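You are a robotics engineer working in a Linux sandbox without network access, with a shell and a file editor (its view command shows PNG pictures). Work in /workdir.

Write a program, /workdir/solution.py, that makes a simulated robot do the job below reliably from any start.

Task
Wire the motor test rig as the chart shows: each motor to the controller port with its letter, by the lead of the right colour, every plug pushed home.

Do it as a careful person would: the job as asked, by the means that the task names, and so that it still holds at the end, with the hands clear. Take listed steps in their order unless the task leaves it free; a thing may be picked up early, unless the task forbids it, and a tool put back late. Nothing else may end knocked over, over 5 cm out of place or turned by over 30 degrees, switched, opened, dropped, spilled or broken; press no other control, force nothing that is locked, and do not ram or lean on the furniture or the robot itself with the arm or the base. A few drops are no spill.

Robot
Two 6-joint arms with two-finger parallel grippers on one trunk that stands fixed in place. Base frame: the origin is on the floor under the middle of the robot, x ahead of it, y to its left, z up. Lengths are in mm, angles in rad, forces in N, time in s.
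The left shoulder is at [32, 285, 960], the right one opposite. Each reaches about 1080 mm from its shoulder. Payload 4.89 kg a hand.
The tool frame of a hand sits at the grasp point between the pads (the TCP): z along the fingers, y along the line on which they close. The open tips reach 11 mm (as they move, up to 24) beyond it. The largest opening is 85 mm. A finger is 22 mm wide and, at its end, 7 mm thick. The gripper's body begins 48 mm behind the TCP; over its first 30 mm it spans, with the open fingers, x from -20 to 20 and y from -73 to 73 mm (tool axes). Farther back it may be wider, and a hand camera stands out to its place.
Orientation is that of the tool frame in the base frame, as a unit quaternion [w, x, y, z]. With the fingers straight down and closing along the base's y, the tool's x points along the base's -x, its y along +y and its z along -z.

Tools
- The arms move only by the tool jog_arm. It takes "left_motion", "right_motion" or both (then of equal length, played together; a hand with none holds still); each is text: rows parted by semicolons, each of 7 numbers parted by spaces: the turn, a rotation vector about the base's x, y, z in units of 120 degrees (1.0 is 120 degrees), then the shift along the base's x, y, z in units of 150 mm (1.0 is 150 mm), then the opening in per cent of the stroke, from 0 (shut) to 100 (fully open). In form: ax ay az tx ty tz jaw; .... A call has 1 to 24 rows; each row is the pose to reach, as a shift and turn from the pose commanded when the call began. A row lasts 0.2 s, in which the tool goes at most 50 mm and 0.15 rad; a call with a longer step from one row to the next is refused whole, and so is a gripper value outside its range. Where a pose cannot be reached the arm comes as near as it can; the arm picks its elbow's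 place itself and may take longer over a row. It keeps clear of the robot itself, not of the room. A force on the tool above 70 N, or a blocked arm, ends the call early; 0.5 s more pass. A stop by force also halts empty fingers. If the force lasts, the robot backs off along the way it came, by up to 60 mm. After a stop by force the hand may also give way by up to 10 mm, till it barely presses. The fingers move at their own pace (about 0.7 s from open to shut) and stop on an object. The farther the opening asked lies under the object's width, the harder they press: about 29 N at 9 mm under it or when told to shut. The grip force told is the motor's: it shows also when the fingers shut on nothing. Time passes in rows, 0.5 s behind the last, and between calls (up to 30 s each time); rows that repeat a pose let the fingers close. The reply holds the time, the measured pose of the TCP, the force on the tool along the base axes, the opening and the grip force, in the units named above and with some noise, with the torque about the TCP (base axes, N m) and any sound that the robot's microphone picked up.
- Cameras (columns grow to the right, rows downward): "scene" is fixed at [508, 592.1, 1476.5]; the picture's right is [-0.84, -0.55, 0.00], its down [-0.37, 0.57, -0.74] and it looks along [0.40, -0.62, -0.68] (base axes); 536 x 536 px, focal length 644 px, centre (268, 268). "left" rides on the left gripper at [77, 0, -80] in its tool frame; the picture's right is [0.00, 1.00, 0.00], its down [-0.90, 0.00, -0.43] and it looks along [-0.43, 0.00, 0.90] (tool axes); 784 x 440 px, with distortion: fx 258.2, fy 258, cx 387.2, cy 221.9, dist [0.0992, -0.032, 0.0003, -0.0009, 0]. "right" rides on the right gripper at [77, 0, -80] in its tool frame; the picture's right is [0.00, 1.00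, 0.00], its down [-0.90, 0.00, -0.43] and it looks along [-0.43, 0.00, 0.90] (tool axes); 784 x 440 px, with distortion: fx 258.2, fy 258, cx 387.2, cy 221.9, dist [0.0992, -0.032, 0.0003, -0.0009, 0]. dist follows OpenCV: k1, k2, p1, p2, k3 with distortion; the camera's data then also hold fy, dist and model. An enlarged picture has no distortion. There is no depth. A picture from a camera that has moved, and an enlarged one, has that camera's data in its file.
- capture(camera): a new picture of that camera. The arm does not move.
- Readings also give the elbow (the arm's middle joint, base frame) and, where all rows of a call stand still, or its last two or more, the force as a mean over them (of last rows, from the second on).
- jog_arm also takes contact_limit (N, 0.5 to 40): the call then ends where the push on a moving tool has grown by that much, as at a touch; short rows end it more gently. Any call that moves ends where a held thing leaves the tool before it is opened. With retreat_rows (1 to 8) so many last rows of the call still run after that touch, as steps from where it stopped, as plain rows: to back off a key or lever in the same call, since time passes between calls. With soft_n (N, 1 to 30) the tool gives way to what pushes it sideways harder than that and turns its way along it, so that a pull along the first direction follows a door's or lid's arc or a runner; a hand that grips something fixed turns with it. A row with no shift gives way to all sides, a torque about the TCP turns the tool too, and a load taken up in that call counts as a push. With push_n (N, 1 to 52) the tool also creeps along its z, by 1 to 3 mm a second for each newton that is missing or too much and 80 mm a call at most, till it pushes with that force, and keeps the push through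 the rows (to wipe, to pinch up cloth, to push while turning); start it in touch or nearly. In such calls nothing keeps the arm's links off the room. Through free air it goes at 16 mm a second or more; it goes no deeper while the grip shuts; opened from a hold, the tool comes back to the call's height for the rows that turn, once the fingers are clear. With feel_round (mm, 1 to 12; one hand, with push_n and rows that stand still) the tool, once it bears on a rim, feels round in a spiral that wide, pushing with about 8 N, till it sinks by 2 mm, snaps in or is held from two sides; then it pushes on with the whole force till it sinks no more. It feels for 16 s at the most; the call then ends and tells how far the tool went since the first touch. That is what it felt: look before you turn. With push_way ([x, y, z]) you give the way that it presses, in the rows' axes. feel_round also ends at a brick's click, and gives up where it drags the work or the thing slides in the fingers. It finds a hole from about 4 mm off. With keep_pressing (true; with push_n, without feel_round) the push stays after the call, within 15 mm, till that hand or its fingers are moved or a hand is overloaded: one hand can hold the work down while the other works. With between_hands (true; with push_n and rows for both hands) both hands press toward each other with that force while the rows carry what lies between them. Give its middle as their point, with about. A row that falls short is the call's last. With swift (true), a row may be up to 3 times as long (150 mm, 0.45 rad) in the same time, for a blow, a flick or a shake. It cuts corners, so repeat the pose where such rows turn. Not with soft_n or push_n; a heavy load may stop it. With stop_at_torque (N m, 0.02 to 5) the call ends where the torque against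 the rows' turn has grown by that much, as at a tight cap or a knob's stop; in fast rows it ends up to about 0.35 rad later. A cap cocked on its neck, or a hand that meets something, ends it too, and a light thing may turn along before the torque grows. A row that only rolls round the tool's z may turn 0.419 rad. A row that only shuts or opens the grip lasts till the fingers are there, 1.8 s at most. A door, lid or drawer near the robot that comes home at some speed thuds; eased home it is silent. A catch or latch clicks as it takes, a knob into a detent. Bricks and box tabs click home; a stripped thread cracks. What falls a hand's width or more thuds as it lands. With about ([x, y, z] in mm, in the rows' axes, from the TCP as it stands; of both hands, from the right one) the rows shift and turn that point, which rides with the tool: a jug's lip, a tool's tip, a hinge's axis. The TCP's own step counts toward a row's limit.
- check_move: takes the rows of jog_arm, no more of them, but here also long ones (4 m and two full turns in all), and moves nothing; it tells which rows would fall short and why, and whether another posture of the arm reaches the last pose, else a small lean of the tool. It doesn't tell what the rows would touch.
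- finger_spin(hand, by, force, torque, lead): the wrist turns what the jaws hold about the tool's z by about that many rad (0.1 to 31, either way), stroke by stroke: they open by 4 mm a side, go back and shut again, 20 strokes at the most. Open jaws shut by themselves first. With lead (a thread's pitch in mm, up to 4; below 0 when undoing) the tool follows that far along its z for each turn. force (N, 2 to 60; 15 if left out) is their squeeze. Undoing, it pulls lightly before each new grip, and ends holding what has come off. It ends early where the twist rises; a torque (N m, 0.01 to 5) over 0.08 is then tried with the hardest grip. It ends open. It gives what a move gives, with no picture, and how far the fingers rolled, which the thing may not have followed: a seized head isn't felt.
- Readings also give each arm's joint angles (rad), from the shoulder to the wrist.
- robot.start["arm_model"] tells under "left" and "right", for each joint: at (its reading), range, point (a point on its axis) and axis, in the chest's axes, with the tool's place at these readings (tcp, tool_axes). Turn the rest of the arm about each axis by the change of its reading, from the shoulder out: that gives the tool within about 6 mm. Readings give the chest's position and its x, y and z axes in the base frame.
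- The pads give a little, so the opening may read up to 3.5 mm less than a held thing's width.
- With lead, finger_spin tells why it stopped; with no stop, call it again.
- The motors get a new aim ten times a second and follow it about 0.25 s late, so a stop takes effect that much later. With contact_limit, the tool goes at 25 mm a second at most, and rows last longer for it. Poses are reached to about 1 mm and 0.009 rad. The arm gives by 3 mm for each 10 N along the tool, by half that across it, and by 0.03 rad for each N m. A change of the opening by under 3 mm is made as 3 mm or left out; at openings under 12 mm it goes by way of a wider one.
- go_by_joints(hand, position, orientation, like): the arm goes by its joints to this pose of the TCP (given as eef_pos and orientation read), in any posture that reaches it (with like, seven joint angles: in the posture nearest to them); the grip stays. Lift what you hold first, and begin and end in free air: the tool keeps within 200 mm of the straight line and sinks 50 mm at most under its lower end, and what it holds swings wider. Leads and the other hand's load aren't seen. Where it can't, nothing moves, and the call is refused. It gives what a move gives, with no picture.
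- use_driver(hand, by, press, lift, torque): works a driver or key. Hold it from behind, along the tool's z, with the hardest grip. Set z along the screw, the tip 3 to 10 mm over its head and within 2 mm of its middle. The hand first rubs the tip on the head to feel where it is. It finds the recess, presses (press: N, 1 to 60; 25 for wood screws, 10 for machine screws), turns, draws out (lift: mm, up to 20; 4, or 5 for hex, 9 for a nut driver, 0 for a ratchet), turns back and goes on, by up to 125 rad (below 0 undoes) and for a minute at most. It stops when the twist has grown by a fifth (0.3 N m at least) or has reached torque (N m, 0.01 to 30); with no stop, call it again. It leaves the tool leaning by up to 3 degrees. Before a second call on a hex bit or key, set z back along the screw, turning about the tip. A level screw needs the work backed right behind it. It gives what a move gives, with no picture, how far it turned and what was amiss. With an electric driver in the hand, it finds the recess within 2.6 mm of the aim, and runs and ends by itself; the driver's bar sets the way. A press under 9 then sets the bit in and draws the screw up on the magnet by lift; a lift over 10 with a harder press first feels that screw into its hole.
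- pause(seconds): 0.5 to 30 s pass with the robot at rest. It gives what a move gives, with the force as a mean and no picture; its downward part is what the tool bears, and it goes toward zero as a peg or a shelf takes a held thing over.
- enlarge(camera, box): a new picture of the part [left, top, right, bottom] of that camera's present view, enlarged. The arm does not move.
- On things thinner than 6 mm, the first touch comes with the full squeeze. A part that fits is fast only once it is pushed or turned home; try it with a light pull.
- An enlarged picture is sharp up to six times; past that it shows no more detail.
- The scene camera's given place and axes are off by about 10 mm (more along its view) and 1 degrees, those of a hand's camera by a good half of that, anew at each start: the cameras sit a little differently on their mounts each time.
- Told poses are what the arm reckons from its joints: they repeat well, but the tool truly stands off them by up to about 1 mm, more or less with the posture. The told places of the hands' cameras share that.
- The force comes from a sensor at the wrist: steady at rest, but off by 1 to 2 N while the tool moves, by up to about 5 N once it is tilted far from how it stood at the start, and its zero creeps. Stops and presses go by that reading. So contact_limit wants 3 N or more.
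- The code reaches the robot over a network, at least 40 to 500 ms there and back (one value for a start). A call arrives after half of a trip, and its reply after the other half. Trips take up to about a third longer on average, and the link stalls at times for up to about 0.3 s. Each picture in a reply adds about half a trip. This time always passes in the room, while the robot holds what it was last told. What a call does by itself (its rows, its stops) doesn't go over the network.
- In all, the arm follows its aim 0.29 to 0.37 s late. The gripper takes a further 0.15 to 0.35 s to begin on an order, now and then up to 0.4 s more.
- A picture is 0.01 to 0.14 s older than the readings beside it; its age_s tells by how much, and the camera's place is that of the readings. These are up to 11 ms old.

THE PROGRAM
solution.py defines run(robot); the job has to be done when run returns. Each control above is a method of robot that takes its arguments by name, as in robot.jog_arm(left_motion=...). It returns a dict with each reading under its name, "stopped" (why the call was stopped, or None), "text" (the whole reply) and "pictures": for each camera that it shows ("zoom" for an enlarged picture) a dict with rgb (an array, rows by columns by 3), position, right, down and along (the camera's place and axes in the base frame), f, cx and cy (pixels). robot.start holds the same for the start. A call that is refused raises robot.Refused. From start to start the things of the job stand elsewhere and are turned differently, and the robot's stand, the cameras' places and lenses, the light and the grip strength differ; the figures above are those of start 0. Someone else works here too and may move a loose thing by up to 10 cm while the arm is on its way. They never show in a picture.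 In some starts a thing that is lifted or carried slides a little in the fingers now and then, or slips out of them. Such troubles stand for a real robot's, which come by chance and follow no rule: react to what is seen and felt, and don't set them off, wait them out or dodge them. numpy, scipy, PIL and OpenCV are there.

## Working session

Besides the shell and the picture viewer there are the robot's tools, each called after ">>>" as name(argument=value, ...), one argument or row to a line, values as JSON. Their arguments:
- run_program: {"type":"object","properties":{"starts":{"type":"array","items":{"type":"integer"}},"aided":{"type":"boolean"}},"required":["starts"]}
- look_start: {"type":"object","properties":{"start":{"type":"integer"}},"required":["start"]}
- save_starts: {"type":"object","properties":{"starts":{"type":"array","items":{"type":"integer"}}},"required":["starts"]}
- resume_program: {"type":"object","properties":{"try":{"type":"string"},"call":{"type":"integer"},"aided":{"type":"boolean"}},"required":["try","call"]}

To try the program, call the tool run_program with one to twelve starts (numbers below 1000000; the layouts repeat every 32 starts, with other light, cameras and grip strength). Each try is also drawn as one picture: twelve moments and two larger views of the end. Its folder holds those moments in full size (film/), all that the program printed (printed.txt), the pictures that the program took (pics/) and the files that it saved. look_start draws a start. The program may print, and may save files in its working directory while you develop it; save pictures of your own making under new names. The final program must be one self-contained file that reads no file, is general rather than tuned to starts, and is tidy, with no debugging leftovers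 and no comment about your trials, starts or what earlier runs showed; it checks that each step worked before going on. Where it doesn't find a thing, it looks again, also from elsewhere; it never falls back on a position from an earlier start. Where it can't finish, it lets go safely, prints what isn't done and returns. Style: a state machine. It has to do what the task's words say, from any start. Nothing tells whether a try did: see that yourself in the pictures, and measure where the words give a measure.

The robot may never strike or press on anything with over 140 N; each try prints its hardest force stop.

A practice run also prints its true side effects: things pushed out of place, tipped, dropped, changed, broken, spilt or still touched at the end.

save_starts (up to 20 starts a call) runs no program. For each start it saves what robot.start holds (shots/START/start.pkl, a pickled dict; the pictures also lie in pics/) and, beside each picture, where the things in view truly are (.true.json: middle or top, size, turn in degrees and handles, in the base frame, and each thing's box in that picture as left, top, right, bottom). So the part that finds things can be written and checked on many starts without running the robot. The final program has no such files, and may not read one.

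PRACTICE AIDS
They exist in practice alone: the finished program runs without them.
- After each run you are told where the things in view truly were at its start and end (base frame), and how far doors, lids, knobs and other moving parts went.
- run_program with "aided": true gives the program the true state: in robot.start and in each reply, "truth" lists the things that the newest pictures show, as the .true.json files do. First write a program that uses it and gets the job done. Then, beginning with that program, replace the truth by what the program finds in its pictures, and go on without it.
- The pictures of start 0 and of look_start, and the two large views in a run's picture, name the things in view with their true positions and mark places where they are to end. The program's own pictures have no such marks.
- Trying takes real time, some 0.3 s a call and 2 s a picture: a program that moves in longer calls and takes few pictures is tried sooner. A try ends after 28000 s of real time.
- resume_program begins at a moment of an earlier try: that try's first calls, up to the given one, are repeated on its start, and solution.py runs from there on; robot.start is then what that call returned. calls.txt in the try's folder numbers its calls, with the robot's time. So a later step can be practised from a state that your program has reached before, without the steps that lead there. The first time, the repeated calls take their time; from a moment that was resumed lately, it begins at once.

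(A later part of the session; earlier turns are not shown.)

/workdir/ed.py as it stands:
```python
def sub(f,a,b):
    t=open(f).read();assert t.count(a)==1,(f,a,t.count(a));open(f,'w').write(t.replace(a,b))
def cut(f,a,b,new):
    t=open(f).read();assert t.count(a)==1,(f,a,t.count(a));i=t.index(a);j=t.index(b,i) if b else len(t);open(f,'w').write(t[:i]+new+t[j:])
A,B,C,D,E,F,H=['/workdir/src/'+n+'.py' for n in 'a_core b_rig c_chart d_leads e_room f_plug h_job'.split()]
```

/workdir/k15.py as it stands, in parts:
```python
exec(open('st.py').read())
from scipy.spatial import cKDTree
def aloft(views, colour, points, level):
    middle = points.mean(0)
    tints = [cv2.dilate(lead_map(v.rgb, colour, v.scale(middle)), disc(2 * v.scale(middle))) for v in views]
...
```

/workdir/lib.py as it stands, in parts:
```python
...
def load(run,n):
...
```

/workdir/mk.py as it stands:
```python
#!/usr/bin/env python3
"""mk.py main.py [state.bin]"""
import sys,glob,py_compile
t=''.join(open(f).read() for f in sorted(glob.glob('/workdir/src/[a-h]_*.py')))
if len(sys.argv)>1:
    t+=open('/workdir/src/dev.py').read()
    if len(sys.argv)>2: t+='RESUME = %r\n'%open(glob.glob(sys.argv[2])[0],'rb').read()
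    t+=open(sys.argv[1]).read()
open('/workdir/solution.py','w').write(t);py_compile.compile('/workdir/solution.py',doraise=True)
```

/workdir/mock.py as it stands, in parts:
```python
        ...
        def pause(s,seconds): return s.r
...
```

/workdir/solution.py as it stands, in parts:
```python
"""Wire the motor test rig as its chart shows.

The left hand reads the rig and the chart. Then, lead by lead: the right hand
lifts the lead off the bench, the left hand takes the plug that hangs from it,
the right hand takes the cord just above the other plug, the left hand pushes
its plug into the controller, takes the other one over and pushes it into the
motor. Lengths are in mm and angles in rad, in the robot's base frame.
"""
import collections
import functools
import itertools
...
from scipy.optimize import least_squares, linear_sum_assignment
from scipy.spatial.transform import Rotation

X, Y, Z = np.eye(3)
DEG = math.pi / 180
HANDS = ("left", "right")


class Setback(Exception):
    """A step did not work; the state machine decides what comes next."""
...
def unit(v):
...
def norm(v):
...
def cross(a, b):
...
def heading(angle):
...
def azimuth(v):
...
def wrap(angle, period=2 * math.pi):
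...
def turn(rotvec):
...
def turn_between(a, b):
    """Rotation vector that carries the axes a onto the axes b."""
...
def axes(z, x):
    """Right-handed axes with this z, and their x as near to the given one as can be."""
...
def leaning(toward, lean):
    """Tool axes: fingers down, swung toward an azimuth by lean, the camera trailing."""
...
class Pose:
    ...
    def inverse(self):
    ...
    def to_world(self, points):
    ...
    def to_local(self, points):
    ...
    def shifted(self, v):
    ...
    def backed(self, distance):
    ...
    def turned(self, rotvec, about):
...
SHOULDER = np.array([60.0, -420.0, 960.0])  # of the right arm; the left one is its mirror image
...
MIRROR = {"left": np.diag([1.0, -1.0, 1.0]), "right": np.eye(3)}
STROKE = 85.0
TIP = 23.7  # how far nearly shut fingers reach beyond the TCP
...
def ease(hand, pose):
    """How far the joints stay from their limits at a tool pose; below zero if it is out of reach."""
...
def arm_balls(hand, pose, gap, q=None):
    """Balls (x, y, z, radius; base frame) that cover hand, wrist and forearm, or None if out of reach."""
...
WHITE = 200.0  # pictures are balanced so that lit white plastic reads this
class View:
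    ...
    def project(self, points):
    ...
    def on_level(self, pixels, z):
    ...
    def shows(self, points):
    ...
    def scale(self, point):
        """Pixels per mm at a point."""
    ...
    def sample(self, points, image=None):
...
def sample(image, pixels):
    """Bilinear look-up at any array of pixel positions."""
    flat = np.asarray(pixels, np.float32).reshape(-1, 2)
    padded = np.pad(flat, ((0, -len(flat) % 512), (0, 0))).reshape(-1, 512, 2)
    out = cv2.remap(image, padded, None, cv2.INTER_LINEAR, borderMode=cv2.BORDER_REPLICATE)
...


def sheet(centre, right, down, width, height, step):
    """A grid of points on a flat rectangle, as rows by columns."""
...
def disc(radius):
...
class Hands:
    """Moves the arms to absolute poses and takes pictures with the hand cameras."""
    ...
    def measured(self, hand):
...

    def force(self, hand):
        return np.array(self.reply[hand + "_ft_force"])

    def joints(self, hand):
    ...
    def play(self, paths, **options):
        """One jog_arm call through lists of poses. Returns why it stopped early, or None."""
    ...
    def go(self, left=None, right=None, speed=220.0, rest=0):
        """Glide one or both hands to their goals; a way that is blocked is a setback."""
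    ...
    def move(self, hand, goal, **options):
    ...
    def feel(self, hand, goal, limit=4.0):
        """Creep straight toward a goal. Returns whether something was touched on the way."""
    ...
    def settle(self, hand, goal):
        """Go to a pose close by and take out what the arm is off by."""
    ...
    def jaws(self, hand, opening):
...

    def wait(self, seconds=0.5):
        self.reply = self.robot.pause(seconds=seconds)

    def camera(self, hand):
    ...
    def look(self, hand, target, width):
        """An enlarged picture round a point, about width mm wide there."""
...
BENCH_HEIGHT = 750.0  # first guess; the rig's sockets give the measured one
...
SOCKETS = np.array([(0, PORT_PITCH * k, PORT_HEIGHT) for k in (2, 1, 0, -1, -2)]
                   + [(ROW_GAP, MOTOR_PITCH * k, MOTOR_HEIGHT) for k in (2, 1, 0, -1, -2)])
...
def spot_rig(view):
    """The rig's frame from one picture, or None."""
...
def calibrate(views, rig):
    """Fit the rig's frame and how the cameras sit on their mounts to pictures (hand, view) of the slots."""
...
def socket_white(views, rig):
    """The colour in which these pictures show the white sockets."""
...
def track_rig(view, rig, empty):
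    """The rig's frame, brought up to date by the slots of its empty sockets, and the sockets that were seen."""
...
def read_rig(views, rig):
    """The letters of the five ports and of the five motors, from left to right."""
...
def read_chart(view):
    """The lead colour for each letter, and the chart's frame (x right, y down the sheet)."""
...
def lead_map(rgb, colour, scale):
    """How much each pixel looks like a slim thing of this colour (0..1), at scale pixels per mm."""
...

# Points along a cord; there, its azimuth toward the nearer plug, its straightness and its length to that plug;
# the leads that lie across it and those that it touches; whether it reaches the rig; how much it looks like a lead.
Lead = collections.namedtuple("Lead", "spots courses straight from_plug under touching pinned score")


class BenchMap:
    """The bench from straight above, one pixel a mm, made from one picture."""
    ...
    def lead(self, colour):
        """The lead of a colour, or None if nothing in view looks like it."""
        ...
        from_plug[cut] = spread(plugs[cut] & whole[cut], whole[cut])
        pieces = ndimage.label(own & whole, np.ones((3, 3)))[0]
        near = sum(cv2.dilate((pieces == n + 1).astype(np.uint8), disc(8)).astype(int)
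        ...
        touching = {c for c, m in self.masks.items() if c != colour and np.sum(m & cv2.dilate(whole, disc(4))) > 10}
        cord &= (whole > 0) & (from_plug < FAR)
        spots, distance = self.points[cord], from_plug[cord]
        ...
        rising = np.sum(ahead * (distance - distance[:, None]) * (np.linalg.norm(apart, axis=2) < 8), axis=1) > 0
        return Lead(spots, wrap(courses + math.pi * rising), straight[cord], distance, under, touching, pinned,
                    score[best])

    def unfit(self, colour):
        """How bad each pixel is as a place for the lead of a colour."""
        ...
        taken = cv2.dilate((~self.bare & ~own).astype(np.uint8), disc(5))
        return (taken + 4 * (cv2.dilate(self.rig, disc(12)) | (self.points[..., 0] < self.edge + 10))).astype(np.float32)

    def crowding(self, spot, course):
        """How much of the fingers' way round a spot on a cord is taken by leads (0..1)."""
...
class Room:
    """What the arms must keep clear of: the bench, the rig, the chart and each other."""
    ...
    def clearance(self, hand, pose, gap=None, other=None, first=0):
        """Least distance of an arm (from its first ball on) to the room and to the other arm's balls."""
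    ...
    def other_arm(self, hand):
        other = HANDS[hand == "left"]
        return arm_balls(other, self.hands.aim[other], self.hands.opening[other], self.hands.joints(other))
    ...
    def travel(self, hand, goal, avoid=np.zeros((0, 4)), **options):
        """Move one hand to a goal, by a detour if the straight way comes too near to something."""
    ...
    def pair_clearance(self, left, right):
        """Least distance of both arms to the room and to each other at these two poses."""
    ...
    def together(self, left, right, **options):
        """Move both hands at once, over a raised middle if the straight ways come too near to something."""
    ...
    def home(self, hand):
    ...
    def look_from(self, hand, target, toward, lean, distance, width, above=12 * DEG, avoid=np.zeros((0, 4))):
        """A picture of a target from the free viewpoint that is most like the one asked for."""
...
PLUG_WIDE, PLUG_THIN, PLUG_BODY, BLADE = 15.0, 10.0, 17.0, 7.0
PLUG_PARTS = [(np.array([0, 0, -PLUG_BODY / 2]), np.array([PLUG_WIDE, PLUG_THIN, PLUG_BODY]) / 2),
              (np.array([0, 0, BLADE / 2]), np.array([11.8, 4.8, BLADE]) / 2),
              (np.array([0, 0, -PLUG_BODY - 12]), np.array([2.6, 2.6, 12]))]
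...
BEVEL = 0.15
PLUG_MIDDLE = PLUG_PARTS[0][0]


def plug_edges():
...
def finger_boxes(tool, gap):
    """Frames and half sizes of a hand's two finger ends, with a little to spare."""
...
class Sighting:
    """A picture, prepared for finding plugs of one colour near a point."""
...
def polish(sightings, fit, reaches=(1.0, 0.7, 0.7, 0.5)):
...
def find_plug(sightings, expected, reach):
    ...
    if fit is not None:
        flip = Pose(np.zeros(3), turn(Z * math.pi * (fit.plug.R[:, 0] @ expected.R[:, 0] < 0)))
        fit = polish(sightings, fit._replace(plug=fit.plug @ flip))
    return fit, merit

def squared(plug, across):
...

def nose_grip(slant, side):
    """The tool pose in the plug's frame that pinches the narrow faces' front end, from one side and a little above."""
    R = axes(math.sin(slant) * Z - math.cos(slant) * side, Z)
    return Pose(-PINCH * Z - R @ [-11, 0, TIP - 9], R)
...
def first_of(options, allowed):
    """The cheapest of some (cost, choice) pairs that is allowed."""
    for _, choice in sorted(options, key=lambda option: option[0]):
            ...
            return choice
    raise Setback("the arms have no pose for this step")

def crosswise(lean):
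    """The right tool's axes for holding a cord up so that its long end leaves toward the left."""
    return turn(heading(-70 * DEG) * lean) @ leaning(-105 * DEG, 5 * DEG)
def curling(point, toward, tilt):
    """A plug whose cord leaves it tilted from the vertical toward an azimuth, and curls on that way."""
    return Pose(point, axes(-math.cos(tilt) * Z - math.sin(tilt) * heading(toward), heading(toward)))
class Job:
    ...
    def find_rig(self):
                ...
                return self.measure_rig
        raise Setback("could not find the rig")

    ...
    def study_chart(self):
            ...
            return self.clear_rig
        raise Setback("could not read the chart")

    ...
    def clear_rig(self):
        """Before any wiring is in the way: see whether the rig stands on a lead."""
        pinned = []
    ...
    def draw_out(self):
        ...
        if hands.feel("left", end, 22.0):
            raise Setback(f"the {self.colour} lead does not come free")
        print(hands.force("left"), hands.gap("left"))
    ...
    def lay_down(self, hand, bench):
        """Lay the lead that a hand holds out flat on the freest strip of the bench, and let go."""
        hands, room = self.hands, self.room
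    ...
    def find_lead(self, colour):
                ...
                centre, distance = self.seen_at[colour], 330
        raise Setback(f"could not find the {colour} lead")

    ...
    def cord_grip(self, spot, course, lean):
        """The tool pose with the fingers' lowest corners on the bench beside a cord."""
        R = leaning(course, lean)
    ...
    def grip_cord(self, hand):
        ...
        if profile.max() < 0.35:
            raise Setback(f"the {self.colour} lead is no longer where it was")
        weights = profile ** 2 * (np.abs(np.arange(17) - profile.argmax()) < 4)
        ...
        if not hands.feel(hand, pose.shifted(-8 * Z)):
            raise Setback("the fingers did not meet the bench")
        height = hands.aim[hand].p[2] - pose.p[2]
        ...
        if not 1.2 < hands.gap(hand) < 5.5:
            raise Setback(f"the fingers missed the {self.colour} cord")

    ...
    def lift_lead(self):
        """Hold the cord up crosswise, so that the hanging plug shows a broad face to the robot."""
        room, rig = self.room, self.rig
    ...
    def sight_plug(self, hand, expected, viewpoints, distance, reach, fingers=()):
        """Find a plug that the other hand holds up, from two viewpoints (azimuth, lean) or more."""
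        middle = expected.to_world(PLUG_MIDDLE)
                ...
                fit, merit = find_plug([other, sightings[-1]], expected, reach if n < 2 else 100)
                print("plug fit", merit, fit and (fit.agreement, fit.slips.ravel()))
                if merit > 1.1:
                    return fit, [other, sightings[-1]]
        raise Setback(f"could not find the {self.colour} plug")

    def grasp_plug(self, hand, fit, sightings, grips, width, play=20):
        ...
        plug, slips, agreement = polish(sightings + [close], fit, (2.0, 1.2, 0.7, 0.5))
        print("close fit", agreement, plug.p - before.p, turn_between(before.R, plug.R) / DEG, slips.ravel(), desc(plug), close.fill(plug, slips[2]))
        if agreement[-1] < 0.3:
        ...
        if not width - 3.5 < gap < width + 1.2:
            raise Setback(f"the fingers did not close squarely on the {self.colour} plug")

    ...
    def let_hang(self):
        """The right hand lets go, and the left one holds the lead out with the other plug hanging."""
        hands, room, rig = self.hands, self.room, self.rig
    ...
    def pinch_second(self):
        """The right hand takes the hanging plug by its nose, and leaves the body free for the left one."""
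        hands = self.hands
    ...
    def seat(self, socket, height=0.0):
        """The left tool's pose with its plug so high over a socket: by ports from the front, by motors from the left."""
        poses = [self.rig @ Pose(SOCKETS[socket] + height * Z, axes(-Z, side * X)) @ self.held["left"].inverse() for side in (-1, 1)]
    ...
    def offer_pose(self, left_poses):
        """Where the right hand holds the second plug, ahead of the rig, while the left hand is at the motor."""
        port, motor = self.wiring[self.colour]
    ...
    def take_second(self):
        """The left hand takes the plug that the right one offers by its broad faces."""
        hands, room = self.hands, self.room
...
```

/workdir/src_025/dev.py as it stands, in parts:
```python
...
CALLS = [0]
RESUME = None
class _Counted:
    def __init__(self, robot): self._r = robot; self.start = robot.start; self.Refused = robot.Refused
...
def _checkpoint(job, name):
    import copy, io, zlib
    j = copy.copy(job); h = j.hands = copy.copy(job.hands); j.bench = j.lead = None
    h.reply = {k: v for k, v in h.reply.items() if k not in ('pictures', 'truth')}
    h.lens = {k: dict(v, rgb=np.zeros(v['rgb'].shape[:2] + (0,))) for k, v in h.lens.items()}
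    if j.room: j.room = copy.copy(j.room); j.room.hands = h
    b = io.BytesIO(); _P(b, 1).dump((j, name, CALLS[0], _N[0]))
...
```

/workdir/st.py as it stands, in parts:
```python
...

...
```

```bash
cd /workdir && python3 - <<'E'
from ed import *
# ---- core
cut(A,'"""Wire the motor test rig','import collections','''"""Wire the motor test rig as its chart shows.

The left hand reads the rig and the chart, and draws out any lead that the rig
stands on. Then, lead by lead: the right hand lifts the lead off the bench by its
cord, the left hand takes the plug that hangs from it, the right hand pinches
the nose of the other plug, the left hand pushes its plug into the motor, takes
the other one over and pushes it into the controller's port.
Lengths are in mm and angles in rad, in the robot's base frame.
"""
''')
sub(A,'''from scipy.spatial.transform import Rotation
''','''from scipy.spatial import cKDTree
from scipy.spatial.transform import Rotation
''')
sub(A,'''    def force(self, hand):
        return np.array(self.reply[hand + "_ft_force"])
''','''    def holds(self, hand):
        return self.opening[hand] == 0 and self.gap(hand) > 1.2

    def heard(self, sound):
        return any(sound in line for line in self.reply["text"].splitlines() if line.startswith("heard"))

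    def force(self, hand):  #dbg
        return np.array(self.reply[hand + "_ft_force"])  #dbg
''')
sub(A,'''    def wait(self, seconds=0.5):
        self.reply = self.robot.pause(seconds=seconds)
''','''    def wait(self, seconds):
        self.reply = self.robot.pause(seconds=seconds)
        self.aim = {h: self.measured(h) for h in HANDS}
''')
# ---- leads
cut(D,'# Points along a cord;','class BenchMap','''# Points along a cord; there, its azimuth toward the nearer plug, its straightness and its length to that plug;
# whether it reaches the rig; how much it looks like a whole lead.
Lead = collections.namedtuple("Lead", "spots courses straight from_plug pinned score")


''')
cut(D,'        pieces = ndimage.label(own & whole','        cord &= (whole > 0)','')
cut(D,'        return Lead(spots','    def unfit','''        return Lead(spots, wrap(courses + math.pi * rising), straight[cord], distance, pinned, score[best])

''')
open(D,'a').write('''
    def crossed(self, colour, spot, course, length):
        """Whether another lead crosses the cord between a spot and its plug."""
        cells = self.cells(spot + np.arange(0, length + 15, 2.0)[:, None] * heading(course))
        return any(np.sum(sample(mask, cells)) > 1 for c, mask in self.masks.items() if c not in (colour, "white"))


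def hooked_lead(views, colour, others, points, level):
    """Those of the points that lie on another lead which hangs on the lead of this colour; the bench is at level."""
    scales = [view.scale(points.mean(0)) for view in views]
    maps = {c: [cv2.dilate(lead_map(view.rgb, c, scale), disc(2 * scale)) for view, scale in zip(views, scales)]
            for c in (colour, *others)}

    def aloft(tints):
        found = points
        for view, tint in zip(views, tints):
            found = found[view.shows(found) & (view.sample(found, tint) > 0.5)]
        for (view, _), (other, tint) in itertools.permutations(zip(views, tints)):
            below = view.on_level(view.project(found), level)
            found = found[~other.shows(below) | (other.sample(below, cv2.dilate(tint, disc(2))) < 0.3)]
        return found

    own, hooked = aloft(maps[colour]), points[:0]
    for c in others if len(own) else ():
        found = aloft([tint * (1 - mine) for tint, mine in zip(maps[c], maps[colour])])
        apart = cKDTree(own).query(found)[0]
        if len(found): print("  aloft", c, len(own), len(found), np.sum(apart < 25), np.sum(apart < 60))  #dbg
        if np.sum(apart < 25) > 12 and len(found) > max(70, len(hooked)):
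            hooked = found
    return hooked
''')
sub(A,'''    flat = np.asarray(pixels, np.float32).reshape(-1, 2)
    padded = np.pad(flat, ((0, -len(flat) % 512), (0, 0))).reshape(-1, 512, 2)''','''    flat = np.asarray(pixels, np.float32).reshape(-1, 2)
    padded = np.pad(flat, ((0, 512 - len(flat) % 512), (0, 0))).reshape(-1, 512, 2)''')
sub(F,'''PLUG_MIDDLE = PLUG_PARTS[0][0]
''','''PLUG_MIDDLE = PLUG_PARTS[0][0]
FLIP = Pose(np.zeros(3), turn(Z * math.pi))  # a plug looks the same from behind
''')
sub(F,'''        flip = Pose(np.zeros(3), turn(Z * math.pi * (fit.plug.R[:, 0] @ expected.R[:, 0] < 0)))
        fit = polish(sightings, fit._replace(plug=fit.plug @ flip))
''','''        plug = fit.plug if fit.plug.R[:, 0] @ expected.R[:, 0] > 0 else fit.plug @ FLIP
        fit = polish(sightings, fit._replace(plug=plug))
''')
sub(F,'''def nose_grip(slant, side):
    """The tool pose in the plug's frame that pinches the narrow faces' front end, from one side and a little above."""
    R = axes(math.sin(slant) * Z - math.cos(slant) * side, Z)''','''def nose_grip(slant):
    """The tool pose in the plug's frame that pinches the narrow faces' front end, from the side and a little above."""
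    R = axes(math.sin(slant) * Z - math.cos(slant) * Y, Z)''')
E
cat > src/h_job.py <<'E'


# ---------------------------------------------------------------- the job

CORD_OPENING = 15.0
MOST_SETBACKS = 7  # in the survey, or with one lead, before it is given up
OTHER = {"left": "right", "right": "left"}


def first_of(options, allowed):
    """The cheapest of some (cost, choice) pairs that is allowed."""
    for _, choice in sorted(options, key=lambda option: option[0]):
        if allowed(choice):
            return choice
    raise Setback("the arms have no pose for this step")


def outward(hand, point):
    """The azimuth in which an arm reaches out to a point."""
    return azimuth(point - MIRROR[hand] @ SHOULDER)


def crosswise(lean):
    """The right tool's axes for holding a cord up so that its long end leaves toward the left."""
    return turn(heading(-70 * DEG) * lean) @ leaning(-105 * DEG, 5 * DEG)


def curling(point, toward, tilt):
    """A plug whose cord leaves it tilted from the vertical toward an azimuth, and curls on that way."""
    return Pose(point, axes(-math.cos(tilt) * Z - math.sin(tilt) * heading(toward), heading(toward)))


def cord_above(point, height):
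    """Balls round a cord that hangs down to a point."""
    return np.array([[*(point + Z * h), 25 + 0.2 * h] for h in np.arange(0, max(height, 120), 30)])


class Job:
    """The state machine. Each state is a method that returns the next one, or raises a Setback."""

    def __init__(self, robot):
        self.hands = Hands(robot)
        self.room = Room(self.hands)
        self.letters = None   # of the ports and of the motors
        self.wiring = {}      # colour: (index of its port, index of its motor) in SOCKETS
        self.todo = []        # colours, the next one first
        self.filled = set()   # sockets with a plug snapped home
        self.seen_at = {}     # colour: where that lead last lay
        self.colour = self.bench = self.lead = None   # the lead in hand, its bench map and its trace there
        self.held = {}        # hand: the pose of the plug in its fingers, in the tool's frame
        self.tries = collections.Counter()

    @property
    def rig(self):
        return self.room.rig

    @property
    def yaw(self):
        return azimuth(self.rig.R[:, 0])

    def again(self, what):
        """Count one more try of something with the present lead. Returns how many that makes."""
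        self.tries[self.colour, what] += 1
        return self.tries[self.colour, what]

    # ------------------------------------------------------------ survey

    def find_rig(self):
        hands = self.hands
        hands.opening["left"] = STROKE
        for x, y, z, lean in ((620, 250, 1030, 20), (540, 250, 1080, 16), (660, 330, 1080, 24), (640, 130, 1080, 20),
                              (560, 470, 1080, 20)):
            hands.move("left", Pose([x, y, z], leaning(0, lean * DEG)), rest=2)
            rig = spot_rig(hands.look("left", np.array([x + 170, y, BENCH_HEIGHT + 50]), 640))
            if rig is not None:
                self.room.rig = rig
                return self.measure_rig
        raise Setback("could not find the rig")

    def measure_rig(self):
        hands, room = self.hands, self.room
        middle = self.rig.to_world([30, 0, 56])
        farther = 15 * (self.again("measure") - 1)
        views = [("left", room.look_from("left", middle, self.yaw + toward * DEG, lean * DEG, distance + farther, 330, 0))
                 for toward, lean, distance in ((0, 20, 240), (55, 5, 220), (-55, 5, 220), (-90, 20, 230), (0, 35, 300))]
        room.travel("left", room.home("left").shifted(100 * Y))
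        views += [("right", room.look_from("right", middle, toward * DEG, lean * DEG, distance + farther, 340, 5 * DEG))
                  for toward, lean, distance in ((55, 22, 330), (20, 25, 380))]
        room.travel("right", room.home("right"))
        room.rig, hands.mount = calibrate(views, self.rig)
        for hand in HANDS:
            hands.white[hand] = hands.white[hand] / WHITE * socket_white([v for h, v in views if h == hand], self.rig)
        if self.wiring:
            return self.clear_rig
        self.letters = read_rig([view for _, view in views], self.rig)
        return self.study_chart

    def study_chart(self):
        for toward, lean, distance, aside in ((0, 62, 470, -70), (-10, 50, 560, -70), (10, 62, 560, 60),
                                              (-20, 62, 560, -200)):
            view = self.room.look_from("left", self.rig.p + [260, aside, 180], toward * DEG, lean * DEG, distance, 760)
            try:
                colours, self.room.chart = read_chart(view)
            except Setback:
                continue
            ports, motors = self.letters
            self.wiring = {c: (ports.index(letter), 5 + motors.index(letter)) for letter, c in colours.items()}
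            # The left hand comes at the motors from the left, so they are wired from right to left.
            self.todo = sorted(self.wiring, key=lambda c: -self.wiring[c][1])
            return self.clear_rig
        raise Setback("could not read the chart")

    # ------------------------------------------------------------ leads on the bench

    def bench_map(self, hand, centre, distance):
        centre = np.r_[centre[:2], self.rig.p[2]]
        view = self.room.look_from(hand, centre, 0.6 * outward(hand, centre), 4 * DEG, distance, 1.8 * distance, 14 * DEG)
        return BenchMap(view, centre, self.rig, self.room.chart)

    def find_lead(self, hand):
        """Make a bench map that shows the present lead well, and trace the lead in it."""
        colour = self.colour
        self.hands.opening[hand] = STROKE
        places = [(self.seen_at[colour], 330)] if colour in self.seen_at else []
        places += [(self.rig.p + [x, y, 0], 440) for x, y in ((60, -290), (60, -480), (150, -400), (-30, -330),
                                                             (60, -700), (-40, -60), (150, -100))]
        for centre, distance in places:
            for _ in range(3):
                self.bench = self.bench_map(hand, centre, distance)
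                leads = {c: self.bench.lead(c) for c in self.todo}
                self.seen_at.update({c: lead.spots.mean(0) for c, lead in leads.items() if lead})
                self.lead = leads[colour]
                if self.lead is None:
                    break
                if self.lead.score > 200 or norm((self.seen_at[colour] - centre)[:2]) < 35:
                    print("lead", round(self.lead.score), self.lead.pinned)  #dbg
                    return
                centre, distance = self.seen_at[colour], 330
        raise Setback(f"could not find the {colour} lead")

    def cord_grip(self, spot, course, lean):
        """The tool pose with the fingers' lowest corners on the bench beside a cord."""
        R = leaning(course, lean)
        return Pose(np.r_[spot[:2], self.rig.p[2]] - R @ [11 * np.sign(lean), 0, TIP]
                    - 3 * np.sign(lean) * heading(course), R)

    def plan_pick(self, hand):
        """A spot on the cord, near a plug and clear of other things, and the tool pose that takes it."""
        bench, options = self.bench, []
        for spot, course, straight, length in list(zip(*self.lead[:4]))[::3]:
            if spot[0] > bench.edge + 18 and length > 13:
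                cost = (900 * bench.crowding(spot, course) + 120 * (1 - straight) + 12 * abs(wrap(course - 0.3))
                        + max(0, length - 70) + max(0, length - 110) + 2 * max(0, 40 - length)
                        + 70 * bench.crossed(self.colour, spot, course, length)
                        + max(0, self.rig.to_local(spot)[1] + 215))
                options += [(cost + 2.2 * abs(lean), (spot, course, lean * DEG))
                            for lean in (0, 10, 20, 30, 38, -10, -20, -30)]

        def allowed(choice):
            pose = self.cord_grip(*choice)
            return (min(ease(hand, pose), ease(hand, pose.shifted(45 * Z))) > 0.05
                    and self.room.clearance(hand, pose.shifted(4 * Z), CORD_OPENING) > 2.5)

        choice = first_of(options, allowed)
        return choice[0], self.cord_grip(*choice)

    def grip_cord(self, hand, spot, pose):
        hands = self.hands
        hands.opening[hand] = CORD_OPENING
        self.room.travel(hand, pose.shifted(45 * Z), rest=2)
        view, across = hands.look(hand, spot, 160), pose.R[:, 1]
        strip = lead_map(view.sample(sheet(spot, across, cross(Z, across), 80, 80, 1.0)), self.colour, 1.0)
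        profile = strip[35:46, 32:49].mean(0)
        if profile.max() < 0.35:
            raise Setback(f"the {self.colour} lead is no longer where it was")
        weights = profile ** 2 * (np.abs(np.arange(17) - profile.argmax()) < 4)
        pose = pose.shifted(across * (weights @ np.arange(-8, 9) / weights.sum()))
        hands.move(hand, pose.shifted(11 * Z), speed=90.0)
        if not hands.feel(hand, pose.shifted(-8 * Z)):
            raise Setback("the fingers did not meet the bench")
        print("touch", hands.aim[hand].p[2] - pose.p[2], "lean", math.acos(-pose.R[2, 2]) / DEG, self.rig.to_local(spot))  #dbg
        hands.move(hand, hands.aim[hand].shifted(0.7 * Z))
        if not 1.2 < hands.jaws(hand, 0.0) < 5.0:
            hands.jaws(hand, CORD_OPENING)
            raise Setback(f"the fingers missed the {self.colour} cord")

    def lay_down(self, hand):
        """Lay the lead that a hand holds out flat on the freest strip of the bench, and let go."""
        hands, room, bench = self.hands, self.room, self.bench
        unfit, options = bench.unfit(self.colour), []
        for x, y, swing in itertools.product(range(-40, 141, 20), range(-220, -560, -30), range(-120, 121, 15)):
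            end = self.rig.p + [x, y, 0]
            course = outward(hand, end) + swing * DEG + math.pi * (hand in self.held)
            strip = sheet(end - 105 * heading(course), heading(course), heading(course + math.pi / 2), 360, 64, 8.0)
            cost = 500 * sample(unfit, bench.cells(strip)).mean() + 0.1 * abs(swing) + max(0, norm(end - SHOULDER) - 860)
            options += [(cost + 0.2 * lean, (end, outward(hand, end) + np.clip(swing, -60, 60) * DEG, lean * DEG, course))
                        for lean in (10, 25, 40)]

        def way(end, toward, lean, course):
            low = self.cord_grip(end, toward, lean).shifted(14 * Z)
            return [low.shifted(height * (Z - 0.95 * heading(course))) for height in (255, 170, 85, 0)]

        high, *_, low = way(*first_of(options, lambda choice: all(
            ease(hand, pose) > 0.08 and room.clearance(hand, pose, 35) > 6 for pose in way(*choice))))
        print("lay", self.rig.to_local(high.p), self.rig.to_local(low.p), min(o[0] for o in options))  #dbg
        room.travel(hand, high, speed=100.0, rest=4)
        hands.move(hand, low, speed=80.0)
        self.release(hand, 35.0)
        self.seen_at[self.colour] = (high.p + low.p) / 2
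        room.travel(hand, room.home(hand))

    def clear_rig(self):
        """Before any wiring is in the way: see whether the rig stands on a lead."""
        pinned = []
        for centre in ([130, -170, 0], [30, -200, 0]):
            bench = self.bench_map("left", self.rig.to_world(centre), 330)
            leads = {colour: bench.lead(colour) for colour in self.todo}
            pinned += [(colour, bench, lead) for colour, lead in leads.items() if lead and lead.pinned]
        if pinned:
            self.colour, self.bench, self.lead = max(pinned, key=lambda found: found[2].score)
            if self.again("draw") <= 2:
                return self.draw_out
        self.room.travel("left", self.room.home("left"))
        return self.choose_lead

    def draw_out(self):
        """The left hand pulls a lead away from the rig, slantwise so that the rig is neither dragged nor lifted."""
        hands, room = self.hands, self.room
        spot, start = self.plan_pick("left")
        ends = [(y - 0.5 * x + lean, self.rig.to_world([x, y, 190]), lean * DEG)
                for x, y, lean in itertools.product((150, 110, 70, 30), (-340, -310), (20, 30, 40, 50))]
        end = first_of([(cost, Pose(point, leaning(outward("left", point), lean))) for cost, point, lean in ends],
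                       lambda pose: room.clearance("left", pose, 0) > 30
                       and all(ease("left", start.toward(pose, share)) > 0.05 for share in np.linspace(0.1, 1, 10)))
        self.bench = self.bench_map("left", self.rig.p + [10, -300, 0], 480)
        self.grip_cord("left", spot, start)
        if hands.feel("left", end, 22.0):
            self.release("left", CORD_OPENING)
            raise Setback(f"the {self.colour} lead does not come free")
        self.lay_down("left")
        return self.choose_lead if self.filled else self.find_rig

    def choose_lead(self):
        if not self.todo:
            return self.inspect
        self.colour = self.todo[0]
        self.find_lead("right")
        return self.pick_cord

    def pick_cord(self):
        try:
            spot, pose = self.plan_pick("right")
        except Setback:
            if self.again("draw") > 3:
                raise
            self.room.travel("right", self.room.home("right"))
            return self.draw_out
        self.grip_cord("right", spot, pose)
        self.hands.move("right", self.hands.aim["right"].shifted(45 * Z), speed=90.0)
        return self.lift_lead

    def lift_lead(self):
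        """Hold the cord up crosswise, so that the hanging plug shows a broad face to the robot."""
        options = [(lean + 0.2 * abs(y + 80), Pose([self.rig.p[0] + 15, y, self.rig.p[2] + 350], crosswise(lean * DEG)))
                   for lean in (12, 20, 28) for y in (-80, -110)]
        self.room.travel("right", first_of(options, lambda pose: ease("right", pose) > 0.15), speed=120.0)
        if not self.hands.holds("right"):
            raise Setback(f"the {self.colour} cord slipped from the fingers")
        return self.unhook

    def unhook(self):
        """If another lead's loop hangs on the lifted plug, lower the plug and walk it out between that lead's legs."""
        hands, room, level = self.hands, self.room, self.rig.p[2]
        hands.opening["left"] = 60.0
        for step in range(4 if len(self.todo) > 1 else 0):
            top = hands.aim["right"]
            middle = np.r_[top.p[:2] + [15, 40], level + 90]
            views = [room.look_from("left", middle, toward * DEG, 30 * DEG, 370, 640, 8 * DEG, cord_above(middle, 260))
                     for toward in (-10, -70)[::1 if step % 2 == 0 else -1]]
            points = middle + np.mgrid[-130:130:4, -130:130:4, -66:top.p[2] - middle[2] - 60:4].reshape(3, -1).T
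            hooked = hooked_lead(views, self.colour, self.todo[1:], points, level + 3)
            if not len(hooked):
                return self.lift_lead if step and self.again("unhook") < 4 else self.take_first
            slope = np.cov(hooked.T)[2, :2]
            way, drop = -unit([*slope, 0]), np.clip(hooked[:, 2].max() - level - 55, 0, 75)
            print("hooked", len(hooked), slope / hooked[:, 2].var(), hooked[:, 2].max() - level, drop)  #dbg
            room.travel("left", room.home("left"))
            goals = [(-far, Pose(top.p + far * way - drop * Z, crosswise(lean * DEG)))
                     for far in (110, 80, 50, 0) for lean in (20, 30, 40)]
            hands.move("right", first_of(goals, lambda pose: ease("right", pose) > 0.08
                                         and room.clearance("right", pose) > 30), speed=100.0, rest=4)
        if len(self.todo) > 1:
            raise Setback(f"another lead hangs on the {self.colour} one")
        return self.take_first

    # ------------------------------------------------------------ from hand to hand

    def sight_plug(self, hand, expected, viewpoints, distance, reach, fingers=()):
        """Find a plug that the other hand holds up, from two viewpoints (azimuth, lean) or more."""
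        middle = expected.to_world(PLUG_MIDDLE)
        cord = cord_above(middle, self.hands.aim[OTHER[hand]].p[2] - middle[2])
        sightings = []
        for n, (toward, lean) in enumerate(np.radians(viewpoints)):
            wide = n > 2
            view = self.room.look_from(hand, middle, toward, lean, distance + 60 * wide,
                                       460 if wide else 110 + 3.5 * reach, 8 * DEG, cord)
            sightings.append(Sighting(view, self.colour, middle, fingers))
            for other in sightings[-2::-1][:2]:
                fit, merit = find_plug([other, sightings[-1]], expected, reach if n < 2 else 100)
                print("plug fit", merit, fit and (fit.agreement, fit.slips.ravel()))  #dbg
                if merit > 1.1:
                    print("plug", desc(fit.plug.shifted(-expected.p)))  #dbg
                    return fit, [other, sightings[-1]]
        raise Setback(f"could not find the {self.colour} plug")

    def free_grip(self, hand, plug, grips, gap, other, least=0.0):
        """The plug's frame, as it is or flipped, and the first of the grips on it that the arm can take; or None."""
        for grip, frame in itertools.product(grips, (plug, plug @ FLIP)):
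            if all(ease(hand, pose) > 0.05 and self.room.clearance(hand, pose, gap, other) > least
                   for pose in (frame @ grip, (frame @ grip).backed(50))):
                return frame, grip
        return None

    def grasp_plug(self, hand, fit, sightings, grip, width, gap):
        """Come up to a plug with the fingers that far apart, look once more, and close them on it."""
        hands, plug = self.hands, fit.plug
        hands.opening[hand] = gap
        cord = np.array([[*plug.to_world([0, 0, -d]), 8] for d in (0, 15, 35, 55)])
        self.room.travel(hand, (plug @ grip).backed(50), cord, rest=2)
        close = Sighting(hands.look(hand, plug.to_world(PLUG_MIDDLE), 60), self.colour, plug.p, sightings[0].fingers)
        plug, _, agreement = polish(sightings + [close], fit, (2.0, 1.2, 0.7, 0.5))
        print("close fit", agreement, plug.p - fit.plug.p, turn_between(fit.plug.R, plug.R) / DEG)  #dbg
        if agreement[-1] < 0.3:
            raise Setback(f"the {self.colour} plug is not where it was seen")
        hands.settle(hand, plug @ grip)
        if not width - 3.5 < hands.jaws(hand, 0.0) < width + 1.2:
            print("gap", hands.gap(hand))  #dbg
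            self.release(hand, gap)
            raise Setback(f"the fingers did not close squarely on the {self.colour} plug")
        print("gap", hands.gap(hand))  #dbg
        held = squared(hands.measured(hand).inverse() @ plug, Y)
        self.held[hand] = held.shifted(-held.to_world(PLUG_MIDDLE)[1] * Y)

    def release(self, hand, gap):
        """Open a hand and draw it back."""
        hands = self.hands
        hands.jaws(hand, gap)
        self.held.pop(hand, None)
        hands.move(hand, first_of([(-far, hands.aim[hand].backed(far)) for far in (70, 50, 30)],
                                  lambda pose: ease(hand, pose) > 0), speed=100.0)

    def take_hanging(self, hand, expected, viewpoints, distance, reach, grips):
        """Take a hanging plug by its narrow faces; the other hand swings it round if it faces the wrong way."""
        hands, room, holder, gap = self.hands, self.room, OTHER[hand], PLUG_WIDE + 20
        hands.opening[hand] = 60.0
        for _ in range(3):
            fit, sightings = self.sight_plug(hand, expected, viewpoints, distance, reach)
            found = self.free_grip(hand, fit.plug, grips, gap, room.other_arm(hand))
            if found:
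                return self.grasp_plug(hand, fit._replace(plug=found[0]), sightings, found[1], PLUG_WIDE, gap)

            def swung(pose, spin, shift):
                return pose.turned(Z * spin * DEG, fit.plug.p).shifted(shift)

            def allowed(swing):
                top = swung(hands.aim[holder], *swing)
                return ease(holder, top) > 0.08 and room.clearance(holder, top) > 30 and all(
                    self.free_grip(hand, swung(fit.plug, swing[0] + stray, swing[1]), grips, gap,
                                   arm_balls(holder, top, hands.gap(holder)), 5.0) for stray in (0, -12, 12))

            shifts = [np.array(v) for v in itertools.product((0, -50), (0, -50), (0, 50))]
            swing = first_of([(abs(spin) + 0.3 * norm(v), (spin, v)) for spin in range(-105, 106, 15) for v in shifts],
                             allowed)
            print("swing", swing)  #dbg
            room.travel(hand, room.home(hand))
            room.travel(holder, swung(hands.aim[holder], *swing), speed=120.0)
            expected = swung(fit.plug, *swing)
        raise Setback(f"the {self.colour} plug does not hang so that it can be taken")

    def take_first(self):
        """The left hand takes the plug that hangs from the right one."""
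        top = self.hands.aim["right"]
        ahead = azimuth(-top.R[:, 0])
        self.take_hanging("left", curling(top.p - 40 * heading(ahead) - 195 * Z, ahead, -12 * DEG),
                          [(-70, 32), (-10, 30), (-45, 25), (-100, 30), (15, 25)], 270, 36,
                          [plug_grip(slant * DEG, Y) for slant in (36, 42)])
        return self.let_hang

    def let_hang(self):
        """The right hand lets go, and the left one holds the lead out with the other plug hanging."""
        hands, room, rig = self.hands, self.room, self.rig
        aside = min(rig.p[1] - 280, 10)
        options = [(abs(tilt - 50) + 0.3 * abs(x - 50) + 0.1 * abs(y - aside),
                    curling([rig.p[0] + x, y, rig.p[2] + 430], 150 * DEG, tilt * DEG) @ self.held["left"].inverse())
                   for tilt in (50, 58, 66) for x in (50, 35, 20) for y in (aside, aside + 30)]
        hang = first_of(options, lambda pose: ease("left", pose) > 0.2)
        if hands.holds("right"):
            options = [(abs(lean - 30) + far, Pose(hang.p + [-45, -far, -130], crosswise(lean * DEG)))
                       for lean in (30, 40, 50) for far in (120, 140, 160, 180)]
            room.together(hang, first_of(options, lambda pose: room.pair_clearance(hang, pose) > 10), speed=120.0)
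            hands.jaws("right", 45.0)
            self.held.pop("right", None)
            hands.move("right", hands.aim["right"].shifted([-30, -70, 30]))
        else:
            room.travel("left", hang, speed=120.0)
        return self.pinch_second

    def pinch_second(self):
        """The right hand takes the hanging plug by its nose, and leaves the body free for the left one."""
        top = self.hands.aim["left"] @ self.held["left"]
        toward = azimuth(top.R[:, 0])
        self.take_hanging("right", curling(top.p + 65 * heading(toward) - 235 * Z, toward + math.pi, -8 * DEG),
                          [(50, 24), (-15, 24), (90, 26), (20, 30), (70, 35)], 300, 45,
                          [nose_grip(slant * DEG) for slant in (12, 17, 22)])
        return self.plug_motor

    # ------------------------------------------------------------ into the sockets

    def seat(self, socket, height=0.0):
        """The left tool's pose with its plug so high over a socket: by ports from the front, by motors from the left."""
        poses = [self.rig @ Pose(SOCKETS[socket] + height * Z, axes(-Z, side * X)) @ self.held["left"].inverse()
                 for side in (-1, 1)]
        return max(poses, key=lambda pose: pose.R[:, 2] @ self.rig.R @ (X if socket < 5 else -Y))

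    def offer_pose(self, left_poses):
        """Where the right hand holds the second plug, ahead of the rig, while the left hand is at the motor."""
        held, room, motor = self.held["right"], self.room, self.wiring[self.colour][1]
        options = []
        for ahead, aside, toward, lean in itertools.product((-70, -90), (-110, -140, -80), (80, 90, 70), (68, 76, 84)):
            R = leaning(toward * DEG, lean * DEG)
            plug = Pose(self.rig.to_world([ahead, SOCKETS[motor, 1] + aside, 105]), R @ held.R)
            options.append((abs(ahead + 70) + abs(aside + 110) + abs(toward - 80) + lean, plug @ held.inverse()))

        def allowed(pose):
            plug = pose @ held
            take = plug @ plug_grip(48 * DEG, -X * np.sign(plug.R[0, 0]))
            return (all(room.pair_clearance(left, pose.shifted(rise * Z)) > 8 for left, rise in left_poses)
                    and all(ease("left", p) > 0.08 and room.clearance("left", p, 30) > 10 for p in (take, take.backed(50))))

        return first_of(options, allowed)

    def check_rig(self, socket):
        """Bring the rig's frame up to date from where the left hand is, and from beside that if need be."""
        hands = self.hands
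        for shift, width in ((None, 300), ([-25, 25, 15], 450), ([0, -40, 0], 450)):
            if shift is not None:
                hands.move("left", hands.aim["left"].shifted(shift), rest=2)
            view = hands.look("left", self.rig.to_world(SOCKETS[socket]), width)
            rig, seen = track_rig(view, self.rig, [k for k in range(10) if k not in self.filled])
            print("rig", rig.p - self.rig.p, (azimuth(rig.R[:, 0]) - self.yaw) / DEG, np.array(seen))  #dbg
            moved, self.room.rig = norm(rig.p - self.rig.p), rig
            if socket in seen and moved < 8:
                return

    def push_home(self, socket):
        hands = self.hands
        hands.settle("left", self.seat(socket, BLADE + 3))
        for force, spiral in ((18, 5), (30, 2), (42, 2), (52, 2)):
            hands.play({"left": [hands.aim["left"]] * 3}, push_n=force, push_way=[0, 0, -1], feel_round=spiral)
            print("pushed", force, self.rig.to_local((hands.measured("left") @ self.held["left"]).p) - SOCKETS[socket], said(self)[:-1])  #dbg
            if hands.heard("snap"):
                self.filled.add(socket)
                return
        raise Setback(f"the {self.colour} plug did not snap home")

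    def let_go(self, width, way, far):
        """The left hand leaves a plug in its socket, feeling its way out from between the cords."""
        hands = self.hands
        hands.jaws("left", width + 11)
        del self.held["left"]
        if hands.feel("left", hands.aim["left"].shifted(45 * way)):
            raise Setback("the fingers caught on something")
        hands.move("left", hands.aim["left"].shifted(far * way), speed=80.0)

    def plug_motor(self):
        hands, room = self.hands, self.room
        motor = self.wiring[self.colour][1]
        high = first_of(enumerate(self.seat(motor, 130).shifted(-back * X) for back in (0, 20, 40, 60)),
                        lambda pose: ease("left", pose) > 0.1)
        room.together(high, self.offer_pose([(high, 50), (self.seat(motor, 25), 0)]).shifted(50 * Z), speed=120.0, rest=2)
        self.check_rig(motor)
        room.together(self.seat(motor, 25), self.offer_pose([(self.seat(motor, 25), 0)]), speed=80.0, rest=1)
        self.push_home(motor)
        self.let_go(PLUG_WIDE, unit(Z - hands.aim["left"].R[:, 2]), 120)
        hands.opening["left"] = 45.0
        hands.move("left", hands.aim["left"].shifted(-200 * X))
        return self.take_second

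    def take_second(self):
        """The left hand takes the plug that the right one offers by its broad faces."""
        hands, room, gap = self.hands, self.room, PLUG_THIN + 11
        hands.opening["left"] = 45.0
        fit, sightings = self.sight_plug("left", hands.measured("right") @ self.held["right"],
                                         [(-70, 36), (-10, 36), (-45, 25), (-90, 30), (10, 20)], 250, 12,
                                         finger_boxes(hands.measured("right"), PLUG_WIDE))
        grip = plug_grip(48 * DEG, -X * np.sign(fit.plug.R[0, 0]), 4.5)
        if not self.free_grip("left", fit.plug, [grip], gap, room.other_arm("left"), -8.0):
            raise Setback(f"the left hand cannot get at the {self.colour} plug")
        self.grasp_plug("left", fit, sightings, grip, PLUG_THIN, gap)
        self.release("right", 28.0)
        room.travel("right", room.home("right"))
        return self.plug_port

    def plug_port(self):
        hands, port = self.hands, self.wiring[self.colour][0]
        high = self.seat(port, 60)
        hands.move("left", high.turned(self.rig.R[:, 1] * 20 * DEG, high.p).shifted(self.rig.R @ [-60, -18, 0]),
                   speed=100.0, rest=2)
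        self.check_rig(port)
        hands.move("left", self.seat(port, 18).shifted(-25 * self.rig.R[:, 0]), speed=80.0)
        hands.move("left", self.seat(port, 15), speed=60.0, rest=1)
        self.push_home(port)
        self.todo.remove(self.colour)
        self.let_go(PLUG_THIN, -hands.aim["left"].R[:, 2], 100)
        self.room.travel("left", self.room.home("left"))
        return self.choose_lead

    def inspect(self):
        """Look over the wiring, and take the hands clear."""
        for toward, lean in ((0, 12), (-50, 8), (30, 20)):
            self.room.look_from("left", self.rig.to_world([30, 0, 70]), self.yaw + toward * DEG, lean * DEG, 430, 420)
        self.room.travel("left", self.room.home("left"))
        return None

    # ------------------------------------------------------------ setbacks

    def recover(self):
        """Go on from what the hands hold now."""
        hands, room = self.hands, self.room
        hands.wait(0.5)
        self.held = {hand: plug for hand, plug in self.held.items() if hands.holds(hand)}
        tries = self.again("recover")
        if not self.wiring:
            return self.find_rig if tries < MOST_SETBACKS else None
        for hand in HANDS:
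            if not hands.holds(hand):
                self.withdraw(hand)
        holding = [hand for hand in HANDS if hands.holds(hand)]
        port, motor = self.wiring[self.colour or self.todo[0]]
        if motor in self.filled and port not in self.filled:
            if "left" in self.held and tries < MOST_SETBACKS:
                if "right" in holding:
                    self.release("right", 28.0)
                    room.travel("right", room.home("right"))
                hands.move("left", hands.aim["left"].shifted(20 * Z), speed=60.0)
                return self.plug_port
            if "right" in self.held and tries < MOST_SETBACKS:
                return self.take_second
            return self.give_up
        if "left" in self.held and self.again("hang") % 3:
            hands.move("left", hands.aim["left"].shifted(25 * Z), speed=60.0)
            if "right" in self.held:
                self.release("right", 35.0)
                room.travel("right", room.home("right"))
            return self.let_hang
        if holding == ["right"] and not self.held and self.again("lift") % 2:
            return self.lift_lead
        if len(holding) == 2:
            self.release("right", 35.0)
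            room.travel("right", room.home("right"))
        if holding:
            self.lay_down(holding[0])
        if tries >= MOST_SETBACKS:
            return self.give_up
        return self.choose_lead if self.filled else self.find_rig

    def withdraw(self, hand):
        """Take an empty hand out of the way."""
        hands, room = self.hands, self.room
        if norm(hands.aim[hand].p - room.home(hand).p) > 120:
            if room.clearance(hand, hands.aim[hand], other=room.other_arm(hand)) < 40:
                self.release(hand, max(hands.gap(hand), CORD_OPENING))
            room.travel(hand, room.home(hand))

    def give_up(self):
        """Let go of the present lead and go on to the next."""
        for hand in HANDS:
            if self.hands.holds(hand):
                self.release(hand, self.hands.gap(hand) + 12)
            self.withdraw(hand)
        if self.colour in self.todo:
            self.todo.remove(self.colour)
        return self.choose_lead

    def report(self):
        if not self.wiring:
            print("Not done: the rig and the chart could not be read.")
        for colour, sockets in self.wiring.items():
            for socket, name in zip(sockets, ("port", "motor")):
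                if socket not in self.filled:
                    print(f"Not done: the {colour} lead is not in its {name}.")


def run(robot):
    job = Job(robot)
    state, setbacks = job.find_rig, 0
    while state is not None:
        try:
            state = state()
        except Setback as setback:
            print(f"{state.__name__}: {setback}")
            setbacks += 1
            state = job.recover if setbacks < 6 * MOST_SETBACKS else None
    job.report()
E
python3 - <<'E'
from ed import *
sub(D,"(cv2.dilate(self.rig, disc(12)) | (self.points[..., 0] < self.edge + 10))","(cv2.dilate(self.rig, disc(12)) | (self.points[..., 0] < self.edge + 30))")
sub(E,'other = HANDS[hand == "left"]','other = OTHER[hand]')
sub(H,'OTHER = {"left": "right", "right": "left"}\n','')
sub(A,'HANDS = ("left", "right")\n','HANDS = ("left", "right")\nOTHER = {"left": "right", "right": "left"}\n')
sub('mk.py',"if len(sys.argv)>1:","if len(sys.argv)==1: t=''.join(l for l in t.splitlines(True) if not l.rstrip().endswith('#dbg'))\nif len(sys.argv)>1:")
sub('src/dev.py',"    if j.room: j.room","    j.room")
sub('src/dev.py',"j.bench = j.lead = None","j.lead = None; j.bench = job.bench if name not in ('choose_lead', 'find_rig') and KEEP_BENCH[0] else None")
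sub('src/dev.py',"RESUME = None","RESUME = None\nKEEP_BENCH = [False]")
E
cat > src/main.py <<'E'

PEEK += ['plug_port', 'draw_out']
def run(robot):
    import traceback
    job, state = begin(robot)
    n = 0
    while state is not None:
        try:
            state = steps(job, state)
        except Setback as e:
            tb = [f.name for f in traceback.extract_tb(e.__traceback__)][2:]
            print('SETBACK', job.colour, tb, e); say('SETBACK', CALLS[0], job.colour, '>'.join(tb[:3]), e)
            peek(job, 'fail'); n += 1
            state = job.recover if n < 6 else None
    say('filled', len(job.filled), 'todo', job.todo, 'real', round(time.time() - _T0))
E
./mk.py src/main.py; python3 -m pyflakes solution.py 2>/dev/null | head
```

```text
(no output)
```

```bash
cd /workdir && cat > k16.py <<'E'
exec(open('st.py').read())
for s,c in ((3,'green'),(20,'green'),(11,'green')):
    run=f'027_start{s}'
    n=[int(l.split()[6]) for l in open(f'runs/{run}/log.txt') if l.startswith('-- pick_cord '+c)][0]
    j=state(f'runs/{run}/state_*_pick_cord.bin');j.tries=collections.Counter()
    v=load(run,n-1);j.bench=BenchMap(v,v.r['target'],j.rig,j.room.chart);j.lead=j.bench.lead(c)
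    t=time.time();spot,pose=j.plan_pick('right');print(spot,load(run,n).r['target'],time.time()-t)
    V=[load(run,n+1),load(run,n+2)];top=V[0].tools['right'];level=j.rig.p[2]
    middle = np.r_[top.p[:2] + [15, 40], level + 90]
    points = middle + np.mgrid[-130:130:4, -130:130:4, -66:top.p[2] - middle[2] - 60:4].reshape(3, -1).T
    t=time.time();h=hooked_lead(V,c,j.todo[1:],points,level+3);print(len(h),time.time()-t)
class Stop(Exception): pass
def tr(hand,goal,*a,**k): print('travel',hand,goal.p); raise Stop
j.room.travel=tr
for hand,held in (('right',{}),('left',{}),('left',{'left':1}),('right',{'right':1})):
    j.held=held;t=time.time()
    try: j.lay_down(hand)
    except Stop: print(time.time()-t)
# swing
for f in ('025_start4','025_start19','025_start27'):
    j=state(sorted(glob.glob(f'runs/{f}/state_*_pinch_second.bin'))[-1]);j.room.travel=tr
    l=[l for l in open(f'runs/{f}/log.txt') if l.startswith('B ')][-1]
    import re
    p,nose=[np.array(x.split(),float) for x in re.findall(r'\[(.*?)\]',l)];az=float(re.search(r'wide_az=(\S+)',l)[1])
    top=j.hands.aim['left']@j.held['left'];plug=Pose(top.p+p,axes(nose,heading(az*DEG)))
    j.sight_plug=lambda *a:(Fit(plug,0,0),None);t=time.time()
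    try: j.pinch_second()
    except Stop: print(time.time()-t)
    except Setback as e: print(e,time.time()-t)
E
python3 k16.py
```

```text
[880.82 -71.86 749.94] [880.82 -71.86 749.94] 0.03137564659118652
  aloft yellow 542 1 0 1
  aloft red 542 335 136 235
  aloft white 542 272 0 2
335 0.46866488456726074
[919.54 -21.24 751.44] [919.54 -21.24 751.44] 0.037223100662231445
  aloft red 466 7 0 0
  aloft white 466 258 79 159
  aloft blue 466 18 13 13
258 0.40208888053894043
[842.27 -15.67 750.59] [842.27 -15.67 750.59] 0.026291847229003906
  aloft white 1035 150 20 55
150 0.4054532051086426
lay [  10.02 -542.79  294.25] [ -41.45 -306.07   39.25] 61.439236
travel right [ 845.15 -270.4  1042.84]
0.23890280723571777
lay [ -36.4  -268.2   294.23] [ -23.27 -510.09   39.23] 93.4855
travel left [ 797.28    3.94 1042.81]
0.23645567893981934
lay [ 130.13 -207.18  294.23] [ -11.04 -404.04   39.23] 10.090853
travel left [ 963.49   65.84 1042.81]
0.23895668983459473
lay [ 163.43 -510.13  294.23] [ -29.77 -363.97   39.23] 26.194118
travel right [ 998.38 -236.93 1042.81]
0.2343738079071045
swing (30, array([0, 0, 0]))
travel right [ 555.34 -300.   1038.83]
0.01895284652709961
swing (30, array([0, 0, 0]))
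travel right [ 629.13 -300.   1038.8 ]
0.01886606216430664
swing (45, array([0, 0, 0]))
travel right [ 582.63 -300.   1038.74]
0.041474342346191406
```

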